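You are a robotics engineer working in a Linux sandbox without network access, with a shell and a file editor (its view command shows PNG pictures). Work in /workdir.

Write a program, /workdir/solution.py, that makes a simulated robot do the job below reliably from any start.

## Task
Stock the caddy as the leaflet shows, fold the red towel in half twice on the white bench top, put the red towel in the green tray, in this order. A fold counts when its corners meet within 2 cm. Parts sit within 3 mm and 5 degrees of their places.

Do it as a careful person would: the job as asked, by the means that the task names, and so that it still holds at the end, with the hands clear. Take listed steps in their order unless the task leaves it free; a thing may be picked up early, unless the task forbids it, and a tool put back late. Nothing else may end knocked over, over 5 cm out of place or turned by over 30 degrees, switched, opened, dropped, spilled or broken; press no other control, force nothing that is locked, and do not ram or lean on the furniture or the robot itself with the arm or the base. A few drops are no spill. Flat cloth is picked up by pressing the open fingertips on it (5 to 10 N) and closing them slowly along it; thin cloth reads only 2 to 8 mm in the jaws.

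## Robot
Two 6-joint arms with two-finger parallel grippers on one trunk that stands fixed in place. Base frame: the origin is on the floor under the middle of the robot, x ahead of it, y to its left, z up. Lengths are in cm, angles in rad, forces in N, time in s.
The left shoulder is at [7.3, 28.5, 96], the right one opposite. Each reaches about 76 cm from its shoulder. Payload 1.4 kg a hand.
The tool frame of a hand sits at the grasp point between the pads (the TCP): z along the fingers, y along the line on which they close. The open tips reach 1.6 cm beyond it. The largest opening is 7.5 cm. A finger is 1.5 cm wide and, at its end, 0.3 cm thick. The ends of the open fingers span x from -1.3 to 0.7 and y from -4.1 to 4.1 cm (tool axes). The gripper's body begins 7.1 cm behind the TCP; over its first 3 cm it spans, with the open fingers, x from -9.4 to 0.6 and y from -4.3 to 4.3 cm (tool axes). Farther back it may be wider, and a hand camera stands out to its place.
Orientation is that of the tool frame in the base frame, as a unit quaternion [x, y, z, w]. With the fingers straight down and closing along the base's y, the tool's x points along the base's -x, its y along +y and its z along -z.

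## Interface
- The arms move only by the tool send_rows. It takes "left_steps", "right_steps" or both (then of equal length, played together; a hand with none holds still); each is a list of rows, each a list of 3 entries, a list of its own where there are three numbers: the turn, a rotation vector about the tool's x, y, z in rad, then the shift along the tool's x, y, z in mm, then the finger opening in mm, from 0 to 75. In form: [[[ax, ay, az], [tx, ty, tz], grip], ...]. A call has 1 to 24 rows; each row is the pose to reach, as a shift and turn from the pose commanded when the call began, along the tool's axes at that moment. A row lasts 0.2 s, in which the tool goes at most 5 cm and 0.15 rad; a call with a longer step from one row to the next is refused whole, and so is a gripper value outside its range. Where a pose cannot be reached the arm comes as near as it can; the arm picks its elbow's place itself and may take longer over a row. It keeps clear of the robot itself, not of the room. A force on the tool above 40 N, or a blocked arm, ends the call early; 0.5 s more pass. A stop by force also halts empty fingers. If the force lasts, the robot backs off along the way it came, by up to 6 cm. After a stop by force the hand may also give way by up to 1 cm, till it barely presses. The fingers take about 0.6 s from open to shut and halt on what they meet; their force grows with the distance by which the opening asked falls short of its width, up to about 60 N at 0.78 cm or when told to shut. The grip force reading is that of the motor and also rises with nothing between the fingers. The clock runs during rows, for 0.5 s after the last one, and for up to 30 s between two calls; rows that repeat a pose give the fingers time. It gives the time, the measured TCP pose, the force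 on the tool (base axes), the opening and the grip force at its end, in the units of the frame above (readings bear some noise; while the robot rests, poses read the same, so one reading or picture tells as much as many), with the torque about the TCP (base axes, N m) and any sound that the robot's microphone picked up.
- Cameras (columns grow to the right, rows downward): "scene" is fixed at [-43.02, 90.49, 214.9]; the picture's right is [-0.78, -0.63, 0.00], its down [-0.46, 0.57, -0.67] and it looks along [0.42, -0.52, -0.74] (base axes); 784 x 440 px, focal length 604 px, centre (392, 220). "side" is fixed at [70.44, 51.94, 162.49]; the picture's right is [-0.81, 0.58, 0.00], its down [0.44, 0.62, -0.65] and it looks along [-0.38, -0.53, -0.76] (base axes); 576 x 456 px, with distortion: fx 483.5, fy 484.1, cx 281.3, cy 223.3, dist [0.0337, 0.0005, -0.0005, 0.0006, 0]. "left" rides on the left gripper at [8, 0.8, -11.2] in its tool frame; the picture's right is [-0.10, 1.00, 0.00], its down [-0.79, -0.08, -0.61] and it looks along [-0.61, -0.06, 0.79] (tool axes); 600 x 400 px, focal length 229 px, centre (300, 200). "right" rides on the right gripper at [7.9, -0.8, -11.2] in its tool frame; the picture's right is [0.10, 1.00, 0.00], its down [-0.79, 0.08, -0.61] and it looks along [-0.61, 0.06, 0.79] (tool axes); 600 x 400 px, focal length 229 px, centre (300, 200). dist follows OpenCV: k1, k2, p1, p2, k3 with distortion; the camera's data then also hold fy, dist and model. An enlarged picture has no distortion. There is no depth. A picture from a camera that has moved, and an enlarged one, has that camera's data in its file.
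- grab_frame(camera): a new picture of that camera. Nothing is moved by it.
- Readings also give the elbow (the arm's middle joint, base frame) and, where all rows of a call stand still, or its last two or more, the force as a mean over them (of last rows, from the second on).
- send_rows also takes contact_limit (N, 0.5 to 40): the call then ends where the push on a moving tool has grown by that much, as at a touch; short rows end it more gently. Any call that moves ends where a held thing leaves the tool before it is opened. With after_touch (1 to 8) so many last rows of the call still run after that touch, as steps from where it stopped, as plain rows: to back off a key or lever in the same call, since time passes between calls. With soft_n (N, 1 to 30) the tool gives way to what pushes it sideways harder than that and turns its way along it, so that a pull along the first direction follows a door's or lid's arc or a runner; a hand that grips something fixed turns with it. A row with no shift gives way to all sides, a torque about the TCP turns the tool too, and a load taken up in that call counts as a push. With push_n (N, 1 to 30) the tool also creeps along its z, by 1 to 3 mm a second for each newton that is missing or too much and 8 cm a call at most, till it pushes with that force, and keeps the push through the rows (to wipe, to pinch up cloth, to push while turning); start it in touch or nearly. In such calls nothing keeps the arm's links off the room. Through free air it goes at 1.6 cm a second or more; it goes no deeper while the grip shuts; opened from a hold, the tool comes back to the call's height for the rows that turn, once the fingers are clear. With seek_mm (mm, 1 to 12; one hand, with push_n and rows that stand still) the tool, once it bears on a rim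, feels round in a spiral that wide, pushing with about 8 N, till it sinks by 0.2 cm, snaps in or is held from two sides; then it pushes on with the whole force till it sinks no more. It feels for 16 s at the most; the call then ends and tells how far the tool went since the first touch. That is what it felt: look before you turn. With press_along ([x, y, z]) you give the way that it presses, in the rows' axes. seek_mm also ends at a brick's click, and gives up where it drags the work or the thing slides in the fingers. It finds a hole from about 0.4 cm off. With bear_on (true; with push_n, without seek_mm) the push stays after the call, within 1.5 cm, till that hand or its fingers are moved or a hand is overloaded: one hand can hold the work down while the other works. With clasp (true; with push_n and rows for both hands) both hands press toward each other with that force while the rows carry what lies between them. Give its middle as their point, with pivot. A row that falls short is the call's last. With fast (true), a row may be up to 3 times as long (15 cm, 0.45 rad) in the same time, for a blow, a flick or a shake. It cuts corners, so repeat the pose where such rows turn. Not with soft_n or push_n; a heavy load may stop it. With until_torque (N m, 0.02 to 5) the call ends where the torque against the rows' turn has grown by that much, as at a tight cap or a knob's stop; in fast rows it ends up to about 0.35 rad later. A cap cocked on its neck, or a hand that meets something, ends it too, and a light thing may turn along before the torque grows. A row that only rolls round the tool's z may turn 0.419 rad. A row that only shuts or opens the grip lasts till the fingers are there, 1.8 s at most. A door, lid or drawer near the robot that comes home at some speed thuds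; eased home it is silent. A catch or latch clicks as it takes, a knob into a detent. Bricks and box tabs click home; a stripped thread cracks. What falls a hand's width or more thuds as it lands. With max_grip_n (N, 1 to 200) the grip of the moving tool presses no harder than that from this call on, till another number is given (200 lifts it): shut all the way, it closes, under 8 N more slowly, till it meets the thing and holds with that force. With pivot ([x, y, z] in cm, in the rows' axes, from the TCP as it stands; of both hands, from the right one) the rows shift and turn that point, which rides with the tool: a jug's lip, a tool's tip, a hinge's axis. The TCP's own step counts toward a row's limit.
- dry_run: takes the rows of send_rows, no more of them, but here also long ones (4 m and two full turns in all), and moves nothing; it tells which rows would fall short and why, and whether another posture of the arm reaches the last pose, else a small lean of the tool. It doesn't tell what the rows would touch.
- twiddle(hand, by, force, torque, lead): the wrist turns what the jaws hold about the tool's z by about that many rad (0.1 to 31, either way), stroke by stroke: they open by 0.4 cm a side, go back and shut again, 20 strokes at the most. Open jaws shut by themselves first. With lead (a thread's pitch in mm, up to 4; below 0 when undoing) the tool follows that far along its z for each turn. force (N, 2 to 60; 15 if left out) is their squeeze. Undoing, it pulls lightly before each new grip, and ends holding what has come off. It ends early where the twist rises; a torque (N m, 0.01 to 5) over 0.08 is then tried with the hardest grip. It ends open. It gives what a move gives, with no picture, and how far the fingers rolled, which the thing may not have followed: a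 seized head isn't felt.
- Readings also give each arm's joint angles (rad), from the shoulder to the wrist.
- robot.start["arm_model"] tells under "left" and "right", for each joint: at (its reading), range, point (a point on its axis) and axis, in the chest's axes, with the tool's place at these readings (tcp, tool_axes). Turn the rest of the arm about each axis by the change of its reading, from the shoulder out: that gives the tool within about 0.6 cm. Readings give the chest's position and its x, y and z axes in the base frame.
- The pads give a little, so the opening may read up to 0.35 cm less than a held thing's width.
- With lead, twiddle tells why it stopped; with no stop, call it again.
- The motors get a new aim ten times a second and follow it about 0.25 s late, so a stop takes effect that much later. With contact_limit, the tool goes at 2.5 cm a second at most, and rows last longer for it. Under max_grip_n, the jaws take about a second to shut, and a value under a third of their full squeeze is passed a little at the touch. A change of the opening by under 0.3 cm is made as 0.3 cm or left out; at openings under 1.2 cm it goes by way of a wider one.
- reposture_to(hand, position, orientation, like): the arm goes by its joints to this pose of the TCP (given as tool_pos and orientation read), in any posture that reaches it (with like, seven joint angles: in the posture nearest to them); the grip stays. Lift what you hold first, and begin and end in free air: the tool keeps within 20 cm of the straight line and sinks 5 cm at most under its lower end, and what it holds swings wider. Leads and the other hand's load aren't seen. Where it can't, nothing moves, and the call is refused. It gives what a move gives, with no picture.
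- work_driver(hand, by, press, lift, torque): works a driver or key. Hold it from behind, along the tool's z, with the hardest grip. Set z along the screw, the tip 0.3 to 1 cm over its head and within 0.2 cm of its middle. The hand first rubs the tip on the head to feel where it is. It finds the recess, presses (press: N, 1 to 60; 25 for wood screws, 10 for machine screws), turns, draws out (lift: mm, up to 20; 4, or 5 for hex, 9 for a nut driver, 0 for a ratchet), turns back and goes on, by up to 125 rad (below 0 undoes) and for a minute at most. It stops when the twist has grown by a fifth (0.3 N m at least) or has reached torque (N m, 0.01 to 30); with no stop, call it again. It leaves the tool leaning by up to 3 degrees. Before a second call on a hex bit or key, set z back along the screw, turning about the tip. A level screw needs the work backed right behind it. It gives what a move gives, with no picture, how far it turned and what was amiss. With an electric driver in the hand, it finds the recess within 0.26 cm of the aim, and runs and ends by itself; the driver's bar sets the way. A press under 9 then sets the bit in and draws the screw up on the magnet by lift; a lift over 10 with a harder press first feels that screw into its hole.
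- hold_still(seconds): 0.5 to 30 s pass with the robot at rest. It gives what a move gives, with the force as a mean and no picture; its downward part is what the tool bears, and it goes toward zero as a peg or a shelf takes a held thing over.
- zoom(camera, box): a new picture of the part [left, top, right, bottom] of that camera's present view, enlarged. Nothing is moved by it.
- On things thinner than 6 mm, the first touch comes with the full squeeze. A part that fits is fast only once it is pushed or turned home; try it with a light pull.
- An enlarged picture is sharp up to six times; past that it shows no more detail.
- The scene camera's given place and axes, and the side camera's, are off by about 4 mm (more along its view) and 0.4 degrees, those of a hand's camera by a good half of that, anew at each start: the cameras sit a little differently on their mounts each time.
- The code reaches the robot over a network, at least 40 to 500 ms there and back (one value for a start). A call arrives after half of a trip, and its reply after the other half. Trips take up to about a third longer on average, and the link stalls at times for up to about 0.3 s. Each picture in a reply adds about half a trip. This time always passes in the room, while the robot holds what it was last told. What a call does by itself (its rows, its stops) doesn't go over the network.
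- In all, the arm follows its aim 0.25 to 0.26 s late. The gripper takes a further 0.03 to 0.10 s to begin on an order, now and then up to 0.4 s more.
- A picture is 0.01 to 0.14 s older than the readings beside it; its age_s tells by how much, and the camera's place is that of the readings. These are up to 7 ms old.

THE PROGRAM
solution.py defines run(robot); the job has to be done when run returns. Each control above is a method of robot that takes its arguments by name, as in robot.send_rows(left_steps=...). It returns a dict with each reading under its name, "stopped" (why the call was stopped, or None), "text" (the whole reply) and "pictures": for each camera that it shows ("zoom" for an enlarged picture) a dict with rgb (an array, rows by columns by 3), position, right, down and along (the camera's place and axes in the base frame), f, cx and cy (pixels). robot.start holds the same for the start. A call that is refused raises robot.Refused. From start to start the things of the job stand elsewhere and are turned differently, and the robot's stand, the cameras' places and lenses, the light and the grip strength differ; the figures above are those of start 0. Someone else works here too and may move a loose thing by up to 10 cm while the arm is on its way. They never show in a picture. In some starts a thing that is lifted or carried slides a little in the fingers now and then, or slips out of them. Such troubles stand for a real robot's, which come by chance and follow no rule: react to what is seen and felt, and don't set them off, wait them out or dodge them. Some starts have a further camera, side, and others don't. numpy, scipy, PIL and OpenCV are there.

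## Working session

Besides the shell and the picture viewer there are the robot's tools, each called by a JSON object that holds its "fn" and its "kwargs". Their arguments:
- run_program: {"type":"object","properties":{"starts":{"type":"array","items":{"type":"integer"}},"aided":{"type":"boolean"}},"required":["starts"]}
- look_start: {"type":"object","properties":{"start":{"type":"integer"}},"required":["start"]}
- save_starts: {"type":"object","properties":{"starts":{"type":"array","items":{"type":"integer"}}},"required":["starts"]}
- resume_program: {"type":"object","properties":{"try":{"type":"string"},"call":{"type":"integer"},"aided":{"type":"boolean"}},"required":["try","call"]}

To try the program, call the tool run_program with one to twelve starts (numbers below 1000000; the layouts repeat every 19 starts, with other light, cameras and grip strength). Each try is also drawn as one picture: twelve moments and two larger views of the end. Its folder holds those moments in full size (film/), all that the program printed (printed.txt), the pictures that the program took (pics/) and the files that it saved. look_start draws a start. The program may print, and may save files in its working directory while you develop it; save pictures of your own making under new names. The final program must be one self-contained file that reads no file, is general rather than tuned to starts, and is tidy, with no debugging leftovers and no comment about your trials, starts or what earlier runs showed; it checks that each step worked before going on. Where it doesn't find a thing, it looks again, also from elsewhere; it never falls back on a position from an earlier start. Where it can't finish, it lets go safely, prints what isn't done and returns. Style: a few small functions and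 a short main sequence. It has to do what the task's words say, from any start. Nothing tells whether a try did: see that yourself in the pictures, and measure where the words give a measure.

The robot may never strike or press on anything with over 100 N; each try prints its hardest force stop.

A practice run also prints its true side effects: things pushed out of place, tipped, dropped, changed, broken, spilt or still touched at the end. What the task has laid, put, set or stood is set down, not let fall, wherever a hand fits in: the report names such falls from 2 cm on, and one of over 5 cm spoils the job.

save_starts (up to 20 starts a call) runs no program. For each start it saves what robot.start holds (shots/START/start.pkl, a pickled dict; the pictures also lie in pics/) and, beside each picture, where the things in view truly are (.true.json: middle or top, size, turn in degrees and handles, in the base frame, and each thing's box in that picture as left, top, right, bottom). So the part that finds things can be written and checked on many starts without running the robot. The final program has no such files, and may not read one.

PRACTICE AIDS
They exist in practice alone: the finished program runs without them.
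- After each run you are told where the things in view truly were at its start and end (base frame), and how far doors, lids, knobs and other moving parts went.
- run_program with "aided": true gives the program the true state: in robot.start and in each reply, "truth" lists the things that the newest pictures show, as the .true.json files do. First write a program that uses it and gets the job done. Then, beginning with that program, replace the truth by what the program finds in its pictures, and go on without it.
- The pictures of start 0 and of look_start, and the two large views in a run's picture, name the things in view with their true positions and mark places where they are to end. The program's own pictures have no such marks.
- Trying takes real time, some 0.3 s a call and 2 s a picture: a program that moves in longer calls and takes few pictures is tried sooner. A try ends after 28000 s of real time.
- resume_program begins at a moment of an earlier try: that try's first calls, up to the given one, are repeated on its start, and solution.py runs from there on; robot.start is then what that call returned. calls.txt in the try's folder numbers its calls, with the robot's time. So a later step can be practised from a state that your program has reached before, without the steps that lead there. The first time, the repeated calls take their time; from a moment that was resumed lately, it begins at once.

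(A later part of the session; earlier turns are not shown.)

```bash
cd /workdir; cat src/b_vision.py src/c_rig.py
```

```text
# ---------------------------------------------------------------- pictures

# Colours as (red over green, blue over yellow), in logarithms against the bench top, with their spread.
COLOURS = {"horn": (1.05, -0.65, 0.2), "lotion": (0.62, -1.1, 0.16), "spray": (0.3, 0.55, 0.2),
           "teal": (-0.7, 0.45, 0.17), "grey": (-0.09, 0.2, 0.09), "pink": (0.48, 0.04, 0.12),
           "green": (-0.55, -0.08, 0.18), "blue": (-0.4, 0.7, 0.17), "yellow": (0.17, -1.15, 0.16),
           "towel": (0.55, -0.25, 0.22), "tray": (-0.45, -0.08, 0.18)}


def camera_pose(picture):
    axes = np.stack([picture["right"], picture["down"], picture["along"]], 1)
    return pose(picture["position"], Rotation.from_matrix(axes).as_matrix())


class View:
    """A picture with its camera's pose."""

    def __init__(self, camera, picture, T, white):
        self.camera, self.rgb = camera, picture["rgb"].astype(np.float32)
        self.read, self.T, self.f = camera_pose(picture), T, picture["f"]
        self.centre = np.array([picture["cx"], picture["cy"]])
        self.size = np.array(self.rgb.shape[1::-1])
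        self.white = self.bench_colour() if white is None else white
        r, g, b = np.log((cv2.GaussianBlur(self.rgb, (0, 0), 0.7) + 15) / (self.white + 15)).transpose(2, 0, 1).astype(np.float32)
        self.hue = np.dstack([r - g, b - (r + g) / 2])
        self.light = (r + g + b) / 3
        self.maps, self.free = {}, np.ones(self.light.shape, np.uint8)

    def bench_colour(self):
        uv = self.project(grid(np.arange(36, 70), np.arange(-55, 56), [BENCH])[:, :, 0])
        seen = self.sample(self.rgb, uv).reshape(-1, 3)
        pale = seen[(seen.min(1) > 0.6 * seen.max(1)) & (seen.mean(1) > 70)]
        return np.median(pale if len(pale) > 20 else self.rgb.reshape(-1, 3), 0)

    def project(self, points):
        p = apply(inv(self.T), points)
        return self.centre + self.f * p[..., :2] / np.maximum(p[..., 2:], 0.5)

    def rays(self, uv):
        d = (np.asarray(uv) - self.centre) / self.f
        return np.concatenate([d, np.ones_like(d[..., :1])], -1) @ self.T[:3, :3].T

    def on_level(self, uv, z):
        d = self.rays(uv)
        return self.T[:3, 3] + d * (z - self.T[2, 3]) / np.minimum(d[..., 2:], -0.01)

    def inside(self, uv, margin=2):
        return ((uv > margin) & (uv < self.size - margin)).all(-1)

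    def hide(self, points):
        """Mark the part of the picture that a convex thing covers."""
        cv2.fillConvexPoly(self.free, cv2.convexHull(np.clip(self.project(points), -2e4, 2e4).astype(np.int32)), 0)

    def hide_hand(self, from_camera, opening):
        palm = grid([-9.4, 1.2], [-4.6, 4.6], [-6.0, -13.0]).reshape(-1, 3)
        for part in (finger_points(opening, -1), finger_points(opening, 1), palm):
            self.hide(apply(self.T @ from_camera, part))

    def clear(self, uv):
        u, v = np.moveaxis(np.clip(uv, 0, self.size - 1).astype(int), -1, 0)
        return self.inside(uv) & (self.free[v, u] > 0)

    @staticmethod
    def sample(image, uv):
        return cv2.remap(image, np.clip(uv - 0.5, -9e3, 9e3).astype(np.float32), None, cv2.INTER_LINEAR)

    def like(self, colour):
        """For each pixel, how much it looks like the colour, from 0 to 1."""
        if colour == "pale" and colour not in self.maps:
            self.maps[colour] = np.clip(2.2 - norm(self.hue, axis=2) / 0.2, 0, 1) * np.clip(self.light * 4 + 3, 0, 1)
        if colour not in self.maps:
            *hue, spread = COLOURS[colour]
            u = unit(np.array(hue))
            along, across = self.hue @ u / norm(hue), self.hue @ [-u[1], u[0]]
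            alike = np.clip((along - 0.3) / 0.4, 0, 1) * np.exp(-0.5 * (across / spread) ** 2)
            if colour == "grey":
                alike *= np.clip(3.2 - along, 0, 1) * np.clip((self.light + 1.15) / 0.2, 0, 1)
            self.maps[colour] = alike.astype(np.float32)
        return self.maps[colour]


def find_edges(view, colour, uv, normal, reach):
    """Along each normal, the distance in pixels to where the colour ends, and how plain that edge is."""
    steps = np.arange(-np.ceil(reach) - 4, np.ceil(reach) + 4.1, 0.5)
    line = uv[:, None] + normal[:, None] * steps[:, None]
    aside = normal[:, None, ::-1] * [1, -1]
    rgb = sum(view.sample(view.rgb, line + k * aside) for k in (-1, 0, 1)) / (3 * view.white.mean())
    sharp = norm(ndimage.gaussian_filter1d(rgb, 1.6, 1, order=1), axis=2)
    if colour:
        fall = -ndimage.gaussian_filter1d(view.sample(view.like(colour), line), 4, 1, order=1)
        score = np.clip(fall * 14, 0, 1) * sharp
    else:
        score = sharp
    k = (score * np.exp(-0.5 * (steps / reach) ** 2))[:, 8:-8].argmax(1) + 8
    rows = np.arange(len(uv))
    a, b, c = (sharp[rows, k + i] for i in (-1, 0, 1))
    fine = np.clip((a - c) / np.minimum(2 * (a - 2 * b + c), -1e-6), -1.5, 1.5)
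    plain = np.clip(score[rows, k] / 0.012 - 0.3, 0, 1) * view.inside(line[:, 0]) * view.inside(line[:, -1])
    return steps[k] + fine / 2, plain


def fit_outline(view, outline, T0, prior, reach, guess=None):
    """Refine a thing's pose T0 from its edges, which lie within reach of where the guess puts them.

    outline(eye) gives (colour, points, outward normals) in the thing's frame; prior is the covariance
    of a twist in that frame. Returns the twist, its covariance and the share of the edges that fit.
    """
    x = np.zeros(6) if guess is None else twist(inv(T0) @ guess)
    known = inv(prior + 1e-10 * np.eye(6))
    scale = view.f / norm(view.T[:3, 3] - T0[:3, 3])
    blur = max(0.6, view.f / 700)
    for width in np.geomspace(max(reach * scale, 3), 2.5 * blur, 6):
        T = nudged(T0, x)
        points, found, normals, weights = [], [], [], []
        for colour, P, N in outline(apply(inv(T), view.T[:3, 3])):
            uv = view.project(apply(T, P[:, 0]))
            if not view.inside(uv).any():
                continue
            normal = unit(view.project(apply(T, P[:, 1])) - uv)[:, ::-1] * [1, -1]
            normal *= np.sign(((view.project(apply(T, P[:, 0] + 0.02 * N)) - uv) * normal).sum(1, keepdims=True))
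            off, plain = find_edges(view, colour, uv, normal, width)
            keep = view.inside(uv, 6) & view.clear(uv + 3 * normal) & view.clear(uv - 3 * normal)
            points.append(P[keep, 0])
            found.append((uv + normal * off[:, None])[keep])
            normals.append(normal[keep])
            weights.append(plain[keep])
        if sum(map(len, points)) < 10:
            return x * 0, prior, 0.0
        points, found, normals, weights = map(np.concatenate, (points, found, normals, weights))

        def miss(x):
            return ((view.project(apply(nudged(T0, x), points)) - found) * normals).sum(1)

        J = np.stack([(miss(x + d) - miss(x)) / 1e-4 for d in 1e-4 * np.eye(6)], 1)
        noise = max(blur, width / 3) ** 2 * max(1, len(points) / 40)
        for _ in range(5):
            r = miss(x)
            w = weights / (1 + (r / (0.35 * width)) ** 2) ** 2 / noise
            information = J.T @ (J * w[:, None]) + known
            x = x - np.linalg.solve(information, J.T @ (w * r) + known @ x)
    return x, inv(information), float(np.mean(weights * (abs(miss(x)) < 2 * blur)))


# ---------------------------------------------------------------- the caddy

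# Pockets in the leaflet's order: place in the caddy's frame (on its top, x toward the back row) and radius.
POCKETS = {"spray": (6.2, -7.0, 1.85), "lotion": (6.2, 0.0, 2.35), "horn": (6.2, 7.0, 2.1),
           "grey": (0.0, -5.0, None), "teal": (0.0, 5.0, None),
           "yellow": (-5.8, -8.1, 1.4), "blue": (-5.8, -2.7, 1.4), "green": (-5.8, 2.7, 1.4), "pink": (-5.8, 8.1, 1.4)}
CADDY, SLOT, RIM, POCKET_DEPTH, WOOD = (9.5, 11.0, 3.0), (1.2, 4.2), 0.4, 2.2, (0.17, -0.35)


def rim(name, out):
    """Points round a pocket, that far out from its edge, and their outward normals."""
    x, y, radius = POCKETS[name]
    if radius:
        N = np.c_[ray(np.arange(0, 360, 12)), np.zeros(30)]
        return [x, y, 0] + N * (radius + out), N
    long = [(s * (SLOT[0] + out), t, 0, s, 0, 0) for s in (-1, 1) for t in np.linspace(-3.9, 3.9, 12)]
    short = [(t, s * (SLOT[1] + out), 0, 0, s, 0) for s in (-1, 1) for t in np.linspace(-0.9, 0.9, 5)]
    both = np.array(long + short)
    return [x, y, 0] + both[:, :3], both[:, 3:]


def segments(points, along):
    """Short pieces of an edge: each point with a second one a little farther along the edge."""
    return np.stack([points, points + 0.02 * np.asarray(along)], 1)


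def rims_outline(names):
    parts = []
    for name in names:
        (inner, N), (outer, _) = rim(name, 0), rim(name, RIM)
        along = np.cross(np.r_[N, N], UP)
        parts.append((name, segments(np.r_[inner, outer], along), np.r_[-N, N]))
    return lambda eye: parts


def caddy_template(filled, yaw, cell):
    """The caddy from above, in hue and lightness, with a strip of bench round it."""
    axis = np.arange(-12.5, 12.51, cell)
    p = grid(axis, axis) @ standing((0, 0), yaw)[:2, :2]
    image = np.zeros((len(axis), len(axis), 3), np.float32)
    image[(abs(p) < CADDY[:2]).all(-1)] = (*WOOD, -0.2)
    for name, (x, y, radius) in POCKETS.items():
        out = norm(p - (x, y), axis=-1) - radius if radius else (abs(p - (x, y)) - SLOT).max(-1)
        image[out < RIM] = (*COLOURS[name][:2], -0.5)
        if name not in filled:
            image[out < 0] = (*WOOD, -0.8)
    return image


def search_caddy(view, filled, near, span, yaws):
    """The caddy's pose where it fits the picture best, and how well it does."""
    cell = 0.25

    def detail(image):
        return cv2.GaussianBlur(image, (0, 0), 0.3 / cell) - 0.8 * cv2.GaussianBlur(image, (0, 0), 1.5 / cell)

    axis = np.arange(-span - 12.5, span + 12.51, cell)
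    plane = grid(near[0] + axis, near[1] + axis, [BENCH + CADDY[2]])[:, :, 0]
    uv = view.project(plane)
    seen = detail(view.sample(np.dstack([view.hue, view.light]), uv)) * view.clear(uv)[..., None]
    seen = (np.tanh(seen * 3) + 0.01 * np.sin(plane * 9)).astype(np.float32)
    best = -1.0, None
    for yaw in yaws:
        template = np.tanh(detail(caddy_template(filled, yaw, cell)) * 3)
        score = cv2.matchTemplate(seen, template, cv2.TM_CCOEFF_NORMED)
        i, j = np.add(np.unravel_index(score.argmax(), score.shape), len(template) // 2)
        if score.max() > best[0]:
            best = float(score.max()), standing(plane[i, j], yaw, BENCH + CADDY[2])
    return best[::-1]


# ---------------------------------------------------------------- the robot

# What the pictures have to show: each arm's joint offsets, foot and camera mount; the fixed cameras' places;
# the play that differs from one picture to the next; and the caddy's place and turn.
SPREAD = {"left": [0.015, 0.015, 0.015, 0.04, 0.03, 0.05] + [0.008] * 3 + [0.4] * 3 + [0.004] * 3 + [0.2] * 3,
          "scene": [0.007] * 3 + [0.4, 0.4, 0.8], "play": [0.003] * 3 + [0.07] * 3, "caddy": [5.0, 5.0, 10.0]}
SPREAD.update(right=SPREAD["left"], side=SPREAD["scene"])
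ENDS = np.cumsum([len(v) for v in SPREAD.values()])
PART = {name: slice(end - len(SPREAD[name]), end) for name, end in zip(SPREAD, ENDS)}


class Calibration:
    """A Kalman filter for the gap between the readings and the truth, fed with pictures of the caddy."""

    def __init__(self, mounts):
        self.mounts = mounts
        self.errors = np.zeros(ENDS[-1])
        self.doubt = np.diag(np.concatenate(list(SPREAD.values())) ** 2)

    def reset(self, part, value=0.0):
        self.errors[PART[part]] = value
        self.doubt[PART[part]] = self.doubt[:, PART[part]] = 0
        self.doubt[PART[part], PART[part]] = np.diag(np.square(SPREAD[part]))

    def true_tool(self, hand, read, errors=None):
        e = (self.errors if errors is None else errors)[PART[hand]]
        q = joints(hand, read)
        return nudged(FOOT[hand], e[6:12]) @ forward(q + e[:6]) @ inv(FOOT[hand] @ forward(q)) @ read

    def read_tool(self, hand, true):
        read = true
        for _ in range(3):
            read = read @ inv(self.true_tool(hand, read)) @ true
        return read

    def camera(self, name, read, errors=None):
        e = self.errors if errors is None else errors
        if name in SIDE:
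            read = self.true_tool(name, read @ inv(self.mounts[name]), e) @ self.mounts[name]
        return nudged(read, e[PART[name]][-6:] + e[PART["play"]])

    def caddy(self, errors=None):
        x, y, yaw = (self.errors if errors is None else errors)[PART["caddy"]]
        return standing((x, y), yaw, BENCH + CADDY[2])

    def learn(self, view, guess=None, nudge=0.0):
        """Fit the pockets' rims, which may have been nudged, and learn from it. Returns the share of edges that fit."""
        def seen(errors):
            return inv(self.camera(view.camera, view.read, errors)) @ self.caddy(errors)

        self.reset("play")
        self.doubt[PART["caddy"], PART["caddy"]] += np.diag(np.square([nudge, nudge, 3 * nudge]))
        view.T, before = self.camera(view.camera, view.read), seen(self.errors)
        H = np.stack([twist(inv(before) @ seen(self.errors + d)) / 1e-4 for d in 1e-4 * np.eye(ENDS[-1])], 1)
        prior = H @ self.doubt @ H.T
        x, left, share = fit_outline(view, rims_outline(POCKETS), self.caddy(), prior, 0.45, guess)
        if share > 0.3:
            gain = self.doubt @ H.T @ inv(prior)
            self.errors += gain @ x
            self.doubt -= gain @ (prior - left) @ gain.T
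            view.T = self.caddy() @ inv(nudged(before, x))
            self.reset("play")
        return share


class Rig(Calibration):
    """The robot, moved and read in true poses."""

    def __init__(self, robot):
        self.robot, self.now, self.lenses = robot, robot.start, robot.start["pictures"]
        super().__init__({hand: inv(self.read(hand)) @ camera_pose(self.lenses[hand]) for hand in SIDE})
        self.opening = {hand: 7.5 for hand in SIDE}
        self.whites = {}

    def read(self, hand):
        return pose(self.now[hand + "_tool_pos"], Rotation.from_quat(self.now[hand + "_orientation"]).as_matrix())

    def at(self, hand):
        return self.true_tool(hand, self.read(hand))

    def width(self, hand):
        return self.now[hand + "_width"]

    def send(self, paths, openings=None, **options):
        """Play each hand's poses, the first being where it is. Returns why it stopped, if it did.

        Rows count from the last command, so whatever the arm hangs behind that is made up for on the way.
        """
        rows = {}
        for hand, path in paths.items():
            grips = [self.opening[hand]] * len(path) if openings is None else openings
            steps = [twist(inv(path[0]) @ T) for T in path[1:]]
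            rows[hand + "_steps"] = [[s[:3].tolist(), (10 * s[3:]).tolist(), 10 * float(grip)] for s, grip in zip(steps, grips)]
            self.opening[hand] = grips[-1]
        self.now = self.robot.send_rows(**rows, **options)
        return self.now["stopped"]

    def move(self, goals, speed=18.0, by_joints=False):
        """Take each hand through its true poses, together, in straight lines or joint by joint."""
        for _ in range(12):
            paths, passed = {hand: [self.read(hand)] for hand in goals}, []
            for k, targets in enumerate(zip(*goals.values())):
                legs = {hand: leg(hand, paths[hand][-1], self.read_tool(hand, T), by_joints) for hand, T in zip(goals, targets)}
                steps = np.array([twist(inv(at(t)) @ at(t + 0.1)) for at in legs.values() for t in np.arange(10) / 10])
                count = int(10 * max(norm(steps[:, :3], axis=1).max() / 0.13, norm(steps[:, 3:], axis=1).max() * 5 / speed))
                for hand, at in legs.items():
                    paths[hand] += [at(t) for t in np.linspace(0, 1, count + 2)[1:]]
                passed += [k] * count + [k + 1]
            stopped = self.send({hand: path[:25] for hand, path in paths.items()})
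            if stopped or len(passed) <= 24:
                return stopped
            goals = {hand: poses[passed[23]:] for hand, poses in goals.items()}
        return "the way is blocked"

    def grip(self, hands, openings, **options):
        return self.send({hand: [np.eye(4)] * (len(openings) + 1) for hand in hands}, openings, **options)

    def look(self, camera, points=None):
        """A picture from a camera: enlarged round the points, if any are given."""
        lens = self.lenses[camera]
        size = np.array(lens["rgb"].shape[1::-1])
        if points is None and camera in SIDE:
            return self.view(camera, self.robot.grab_frame(camera=camera)["pictures"][camera])
        box = [0, 0, *(size - 1)]
        if points is not None:
            read = self.read(camera) @ self.mounts[camera] if camera in SIDE else camera_pose(lens)
            p = apply(inv(self.camera(camera, read)), points).reshape(-1, 3)
            uv = np.clip([lens["cx"], lens["cy"]] + lens["f"] * p[:, :2] / np.maximum(p[:, 2:], 0.5), 0, size)
            half = size / 2 * np.clip((np.ptp(uv, axis=0) / size).max() * 1.1, 0.2, 0.99)
            middle = np.clip((uv.min(0) + uv.max(0)) / 2, half + 0.5, size - half - 0.5)
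            box = [*(middle - half), *(middle + half)]
        return self.view(camera, self.robot.zoom(camera=camera, box=[float(v) for v in box])["pictures"]["zoom"])

    def view(self, camera, picture):
        view = View(camera, picture, self.camera(camera, camera_pose(picture)), self.whites.get(camera))
        self.whites[camera] = view.white
        if camera in SIDE:
            view.hide_hand(inv(self.mounts[camera]), self.width(camera))
        return view


def leg(hand, start, end, by_joints):
    """The way from one pose to another, as a function of its share done."""
    if not by_joints:
        step = twist(inv(start) @ end)
        return lambda t: nudged(start, t * step)
    a, b = joints(hand, start), joints(hand, end)
    return lambda t: FOOT[hand] @ forward(a + t * (b - a))
```

```bash
cd /workdir; cat src/d_items.py src/e_survey.py src/f_plan.py
```

```text
# ---------------------------------------------------------------- the things to stock

# Round things as cylinders from the label up, each (radius, bottom, top, coloured, rounding of the top edge).
# A wax block as half its thickness, half its length and its height.
ZINC = [(1.3, 1.35, 3.5, True, 0), (1.27, 4.7, 7.1, True, 0.2)]
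STACKS = {"spray": [(1.75, 1.95, 7.4, True, 0), (1.085, 8.74, 10.9, False, 0.24)],
          "lotion": [(2.25, 2.44, 8.6, True, 0), (1.28, 10.22, 12.0, False, 0.24)],
          "horn": [(2.0, 1.74, 6.3, True, 0), (0.76, 7.6, 9.1, False, 0), (1.78, 12.48, 12.5, True, 0.02)],
          "yellow": ZINC, "blue": ZINC, "green": ZINC, "pink": ZINC}
WAX, WAX_BAND, WAX_ROUND = (1.11, 4.1, 5.5), 2.37, 0.42
GRIP_HEIGHT = {"spray": 6.6, "lotion": 7.7, "horn": 6.7, "grey": 5.3, "teal": 5.3,
               "yellow": 6.0, "blue": 6.0, "green": 6.0, "pink": 6.0}


def thickness(name):
    return 2 * (STACKS[name][0][0] if name in STACKS else WAX[0])


def height(name):
    return STACKS[name][-1][2] if name in STACKS else WAX[2]


def gap(points, T, half, radius, top):
    """How far points are from an upright box with rounded edges."""
    p = apply(inv(T), points)
    flat = abs(p[..., :2]) - half
    both = np.stack([norm(np.maximum(flat, 0), axis=-1) + np.minimum(flat.max(-1), 0) - radius, p[..., 2] - top], -1)
    return norm(np.maximum(both, 0), axis=-1) + np.minimum(both.max(-1), 0)


def solids(name, T):
    if name in STACKS:
        return [(T, (0, 0), radius, min(top + 0.9, height(name))) for radius, _, top, *_ in STACKS[name]]
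    return [(T, WAX[:2], 0, WAX[2])]


def round_outline(name, eye):
    """The edges of a round thing that are seen from a place in its frame."""
    parts = []
    for radius, bottom, top, coloured, rounding in STACKS[name]:
        colour, flank = name if coloured else None, np.degrees(np.arccos(min(radius / norm(eye[:2]), 1)))
        levels = np.linspace(bottom, top - rounding, 8 if parts else 16)
        N = np.repeat(np.c_[ray(heading(eye) + np.array([-flank, flank])), [0, 0]], len(levels), 0)
        sides = colour, segments(radius * N + np.tile(levels, 2)[:, None] * UP, UP), N
        N = np.c_[ray(heading(eye) + np.linspace(-0.85, 0.85, 20) * flank), np.zeros(20)]
        hem = None if parts else name, segments(radius * N + bottom * UP, np.cross(N, UP)), np.tile(-UP, (20, 1))
        parts += [hem] if top - bottom < 1 else [sides] if parts and coloured else [sides, hem]
    N = np.c_[ray(heading(eye) + np.linspace(110, 250, 20)), np.zeros(20)]
    core = (radius - rounding) * N + (top - rounding) * UP
    return parts + [(colour, *rounded_edge(core, np.cross(N, UP), N + UP, rounding, eye))]


def rounded_edge(core, along, outward, rounding, eye):
    """The outline of an edge that is rounded about a line of points, and its normals."""
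    N = unit(np.cross(along, core - eye))
    N *= np.sign((N * outward).sum(-1, keepdims=True))
    return segments(core + rounding * N, along), N


def wax_outline(name, eye):
    """The same for a wax block: its outline, and the borders of its band on the faces in sight."""
    axes, centre = np.eye(3), UP * WAX[2] / 2
    half = np.array(WAX) - centre
    faces = [(k, s) for k in range(3) for s in (-1, 1)]
    seen = [(k, s) for k, s in faces if s * (eye - centre)[k] > half[k] - WAX_ROUND]
    parts = []
    for k, s in seen:
        for j, t in [(j, t) for j, t in faces if j != k and (j, t) not in seen]:
            i, outward = 3 - j - k, s * axes[k] + t * axes[j]
            run = np.linspace(-1, 1, int(5 * half[i]) + 2) * (half[i] - WAX_ROUND)
            core = centre + (half - WAX_ROUND) * outward + run[:, None] * axes[i]
            P, N = rounded_edge(core, axes[i], outward, WAX_ROUND, eye)
            banded = abs(core[:, 1]) < WAX_BAND
            parts += [(colour, P[which], N[which]) for colour, which in ((name, banded), (None, ~banded)) if which.any()]
        for t in (-1, 1) if k != 1 and s * (eye - centre)[k] > half[k] + 2 else ():
            run = np.linspace(-1, 1, 10)[:, None] * (half[2 - k] - WAX_ROUND) * axes[2 - k]
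            border = centre + s * half * axes[k] + t * WAX_BAND * axes[1] + run
            parts.append((name, segments(border, axes[2 - k]), np.tile(t * axes[1], (10, 1))))
    return parts


def item_outline(name, T=np.eye(4)):
    """The outline of a thing that has the pose T in the frame to be fitted."""
    def outline(eye):
        parts = (round_outline if name in STACKS else wax_outline)(name, apply(inv(T), eye))
        return [(colour, apply(T, P), N @ T[:3, :3].T) for colour, P, N in parts]
    return outline


def hull(name, T, margin=0.0, bottom=0.0):
    """Points round a thing, from some height up."""
    if name not in STACKS:
        x, y = np.add(WAX[:2], margin)
        return apply(T, grid([-x, x], [-y, y], [bottom, WAX[2] + margin]).reshape(-1, 3))
    rings = [(STACKS[name][0][0], bottom)] + [(radius, min(top + 0.9, height(name))) for radius, _, top, *_ in STACKS[name]]
    return apply(T, [(*(radius + margin) * d, z) for radius, z in rings for d in ray(np.arange(0, 360, 20))])


def round_evidence(view, name, feet, yaw):
    """How much a round thing seems to stand at each place, and how much of it is in sight there."""
    radius, bottom, top, *_ = STACKS[name][0]
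    top = height(name) if STACKS[name] is ZINC else top
    toward = unit((view.T[:3, 3] - feet) * [1, 1, 0])
    aside = np.cross(UP, toward)

    def look(spots):
        uv = view.project(np.stack([feet + a * toward + b * aside + z * UP for a, b, z in spots], 1))
        return view.sample(view.like(name), uv).mean(1), view.clear(uv).mean(1)

    levels = np.linspace(bottom + 0.5, top - 0.3, 5)
    inner, seen = look([(a * radius, b * radius, z) for a, b in ((1, 0), (0.5, 0.7), (0.5, -0.7)) for z in levels])
    flanks, _ = look([(0, b * (radius + 0.7), z) for b in (-1, 1) for z in levels])
    ends, _ = look([(radius + 0.5, 0, 0), (-STACKS[name][-1][0] - 0.5, 0, height(name) + 0.5)])
    return inner - 0.8 * flanks - 0.4 * ends, seen


def wax_evidence(view, name, feet, yaw):
    """The same for a wax block: a coloured band between two pale ends."""
    R = standing((0, 0), yaw)[:3, :3]
    face = np.sign((view.T[:3, 3] - feet) @ R[:, 0])[:, None] * R[:, 0]

    def look(image, ys):
        spots = [feet + face * x + y * R[:, 1] + z * UP for y in ys for x, z in ((-0.5, 5.5), (0.5, 5.5), (1.1, 4.7))]
        uv = view.project(np.stack(spots, 1))
        return view.sample(image, uv).mean(1), view.clear(uv).mean(1)

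    band, seen = look(view.like(name), (-1.6, 0, 1.6))
    dark, _ = look(view.light, (-1.6, 0, 1.6))
    pale = np.minimum(*[look(view.like("pale"), (s * 2.9, s * 3.5))[0] for s in (-1, 1)])
    light = np.minimum(*[look(view.light, (s * 2.9, s * 3.5))[0] for s in (-1, 1)])
    return np.sqrt(band) * pale * np.clip((light - dark) / 0.45, 0, 1), seen


def candidates(views, name, places, count):
    """The poses among the places, well apart, at which the views show most of a thing's colours."""
    feet = np.c_[places, np.full(len(places), BENCH)]
    middle = feet + UP * 5
    feet = feet[sum(view.sample(view.like(name), view.project(middle[:, None]))[:, 0] for view in views) > 0.15]
    if not len(feet):
        return []
    yaws, scores = [0] if name in STACKS else range(0, 180, 10), []
    for yaw in yaws:
        found = np.array([(round_evidence if name in STACKS else wax_evidence)(view, name, feet, yaw) for view in views])
        weight = np.clip(found[:, 1] * 2.5 - 1.5, 0, 1)
        scores.append((found[:, 0] * weight).sum(0) / (weight.sum(0) + 0.5))
    scores, poses = np.array(scores), []
    while len(poses) < count and scores.max() > 0.1:
        k, i = np.unravel_index(scores.argmax(), scores.shape)
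        poses.append(standing(feet[i], yaws[k]))
        scores[:, norm(feet - feet[i], axis=1) < 1.6] = 0
    return poses


def fit_standing(view, name, T):
    """Fit a thing that stands near a pose. Returns its pose and the share of its edges that fit."""
    spread = [0.006, 0.006, 0 if name in STACKS else 0.15, 1.0, 1.0, 0.15]
    x, _, share = fit_outline(view, item_outline(name), T, np.diag(np.square(spread)), 0.7)
    F = nudged(T, x)
    middle = apply(F, UP * GRIP_HEIGHT[name])
    return standing(middle, heading(F[:, 0])), share


def in_sight(view, name, T):
    return view.clear(view.project(hull(name, T))).mean() > 0.75


def search_item(views, name, places, count=3):
    """The pose among the places at which a thing's edges fit the views best, and how well they do."""
    best = 0.0, None
    for T in candidates(views, name, places, count):
        fits = [fit_standing(view, name, T) for view in views if in_sight(view, name, T)]
        for F, _ in fits:
            alike = [(G, share) for G, share in fits if norm(G[:2, 3] - F[:2, 3]) < 0.8]
            score = sum(share for _, share in alike) / (0.5 + 0.5 * len(fits))
            best = max(best, (score, max(alike, key=lambda fit: fit[1])[0]), key=lambda option: option[0])
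    return best[::-1]


# ---------------------------------------------------------------- looking about

TRAVEL = 98.0


def bearing(hand, place):
    return heading(np.subtract(place[:2], FOOT[hand][:2, 3]))


def viewpoint(hand, target, turn, tilt, z):
    """A tool pose at height z whose camera has the target ahead of the fingers, turned and tilted as near as can be."""
    for share in (1, 0.75, 0.5, 0.25, 0):
        for more in range(tilt, tilt + 35 if share else 70, 4):
            yaw = bearing(hand, target) + share * turn
            T = tool((0, 0, z), yaw, more)
            eye = apply(T, (8, 0, -11.2))
            ahead = (eye[2] - target[2]) * np.tan(np.radians(more + 13))
            T = shifted(T, [*(target[:2] - ahead * ray(yaw) - eye[:2]), 0])
            if reachable(hand, T):
                return T
    raise Failed(f"the {hand} hand finds no place from which to see {np.round(target)}")


def rise(rig, hands):
    """Go straight up, clear of everything."""
    low = {hand: rig.at(hand) for hand in hands if rig.at(hand)[2, 3] < TRAVEL - 2.5}
    return low and rig.move({hand: [within_reach(hand, raised(T, min(T[2, 3] + up, TRAVEL))) for up in (3, 7, 30)]
                             for hand, T in low.items()}, 15)


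def travel(rig, goals):
    return rise(rig, goals) or rig.move({hand: [T] for hand, T in goals.items()}, 22, by_joints=True)


def parked(hand):
    return tool((24, 40 * SIDE[hand], 102), 25 * SIDE[hand], 15)


def seat(rig, name, z=-POCKET_DEPTH):
    """The pose of a thing in its pocket, or with its foot at some other height over the rim."""
    return rig.caddy() @ pose((*POCKETS[name][:2], z))


def caddy_bounds(rig):
    return apply(rig.caddy(), grid([-9.5, 9.5], [-11, 11], [0]).reshape(-1, 3))


def find_caddy(rig, filled=()):
    """Search the bench for the caddy: with the cameras as they stand, then from other places."""
    for place in (None, (50, -35), (50, 0), (65, -45), (38, -30)):
        if place:
            target = np.array([*place, BENCH])
            travel(rig, {"left": parked("left"), "right": viewpoint("right", target, 0, 15, 101)})
        for camera in [camera for camera in ("scene", "side", "right") if camera in rig.lenses]:
            view = rig.look(camera)
            for yaws in (range(-24, 25, 6), range(30, 331, 6)):
                T, score = search_caddy(view, filled, (52, -12), 42, yaws)
                if score > 0.45:
                    return rig.reset("caddy", [*T[:2, 3], heading(T[:, 0])])
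    raise Failed("the caddy is not to be seen")


def hide_stock(rig, view, filled):
    for name in filled:
        view.hide(hull(name, seat(rig, name), 0.2, POCKET_DEPTH))


def learn_from_caddy(rig, camera, filled=()):
    view = rig.look(camera, caddy_bounds(rig))
    yaw = heading(rig.caddy()[:, 0])
    guess, score = search_caddy(view, filled, rig.caddy()[:2, 3], 6, yaw + np.arange(-9, 10, 1.5))
    hide_stock(rig, view, filled)
    return score > 0.3 and rig.learn(view, guess) > 0.3


def calibrate(rig):
    """Look at the caddy from several sides with each hand, to learn where the hands and cameras truly are."""
    views = {"right": [(0, 22, 97), (50, 18, 95), (15, 40, 95), (-35, 25, 96), (65, 30, 97)],
             "left": [(0, 40, 100), (-28, 45, 97), (-15, 30, 103)]}
    for hand, other in (("right", "left"), ("left", "right")):
        for turn, tilt, z in views[hand]:
            centre = rig.caddy()[:3, 3]
            travel(rig, {hand: viewpoint(hand, centre, turn, tilt, z), other: parked(other)})
            learn_from_caddy(rig, hand)
    travel(rig, {hand: parked(hand) for hand in SIDE})
    for camera in set(rig.lenses) - set(SIDE):
        learn_from_caddy(rig, camera)


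def survey(rig, names):
    """Where these things stand on the bench: seen from before the caddy, and from elsewhere if need be."""
    places = grid(np.arange(16, 74, 0.5), np.arange(-72, 12, 0.5), [BENCH]).reshape(-1, 3)
    places = places[gap(places, rig.caddy(), CADDY[:2], 0, 0) > 0.5, :2]
    views, found = [], {}
    for spots in ([(-20, 19), (-21, 1), (-20, -16)], [(-7, -20), (-14, -6), (-6, 22)], [(-26, -12), (-26, 14), (-12, 32)]):
        for spot in spots:
            target = np.r_[np.maximum(rig.caddy()[:2, 3] + spot, [24, -60]), BENCH]
            travel(rig, {"right": viewpoint("right", target, -0.6 * bearing("right", target), 8, 100)})
            views.append(rig.look("right"))
        for name in sorted(names, key=lambda name: name == "grey"):
            if found.get(name, (None, 0))[1] < 0.8:
                T, score = found[name] = search_item(views, name, places)
                places = places[norm(places - T[:2, 3], axis=1) > 3.5] if score >= 0.8 else places
        if min(score for _, score in found.values()) >= 0.8:
            break
    return {name: T for name, (T, score) in found.items() if score > 0.55}


# ---------------------------------------------------------------- planning a grasp

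PLATE = (pose((4, 0, 0)), (12, 45), 0, 86.0)
POST = {hand: (FOOT[hand], (0, 0), 7.0, 5.0) for hand in SIDE}


def clearance(rig, T, opening, things):
    """How near the right hand comes to the things, the caddy, the robot's plate and the room behind and beside them."""
    points, caddy = apply(T, hand_points("right", opening)), rig.caddy()
    boxes = [solid for name, at in things.items() for solid in solids(name, at)]
    boxes += [PLATE, POST["right"], (caddy, CADDY[:2], 0, 0)]
    wrist = apply(T, np.negative(TCP))
    arm = np.r_[points, [wrist + [*(12 * ray(bearing("right", wrist))), 0] @ np.diag([T[2, 2] ** 2] * 3)]]
    behind = caddy[0, 3] + 12 + 0.5 * (arm[:, 2] - BENCH) - arm[:, 0]
    beside = arm[:, 1] - (caddy[1, 3] - 33)
    return min(behind.min(), beside.min(), *(gap(points, *box).min() for box in boxes))


def merit(rig, T, opening, things):
    """How good a tool pose is: clear of things first, with an easy wrist second."""
    q = joints("right", T)
    return min(clearance(rig, T, opening, things), 1.5) - 0.06 * q[5] ** 2 - 0.1 * (q[4] - np.pi / 2) ** 2


def best_pose(rig, name, at, hold, opening, things, rise=0.0):
    """The best tool pose for a thing that is at a pose and is held so; a round thing may be turned any way."""
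    best = -np.inf, None
    for turn in range(0, 360, 10 if name in STACKS else 180):
        upright = at @ pose(turn=UP * np.radians(turn)) @ hold
        try:
            above = within_reach("right", shifted(upright, UP * rise), 0 if name in STACKS else 20, at[:3, 3], [0])
            T = within_reach("right", shifted(above, -UP * rise), 0 if name in STACKS else 6, at[:3, 3], [0])
        except Failed:
            continue
        score = merit(rig, T, opening, things) - 0.05 * angle_between(T, upright)
        best = max(best, (score, T), key=lambda option: option[0])
    return best


def plan_grasp(rig, name, things):
    """The tool pose at which to take a thing so that it can also be put in its pocket."""
    others = {other: at for other, at in things.items() if other != name}
    best = -np.inf, None
    for tilt in range(0, 57, 7):
        hold = tool((0, 0, GRIP_HEIGHT[name]), 90, tilt)
        take, T = best_pose(rig, name, things[name], hold, thickness(name) + 1.8, others, 3)
        put, _ = best_pose(rig, name, seat(rig, name), hold, thickness(name) + 0.8, others, 5)
        score = min(take, put) + 0.3 * max(take, put) - 0.01 * abs(tilt - (21 if name in STACKS else 10))
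        best = max(best, (score, T), key=lambda option: option[0])
    if best[0] < -0.6:
        raise Failed(f"the hand has no room to take the {name} thing")
    return best[1]
```

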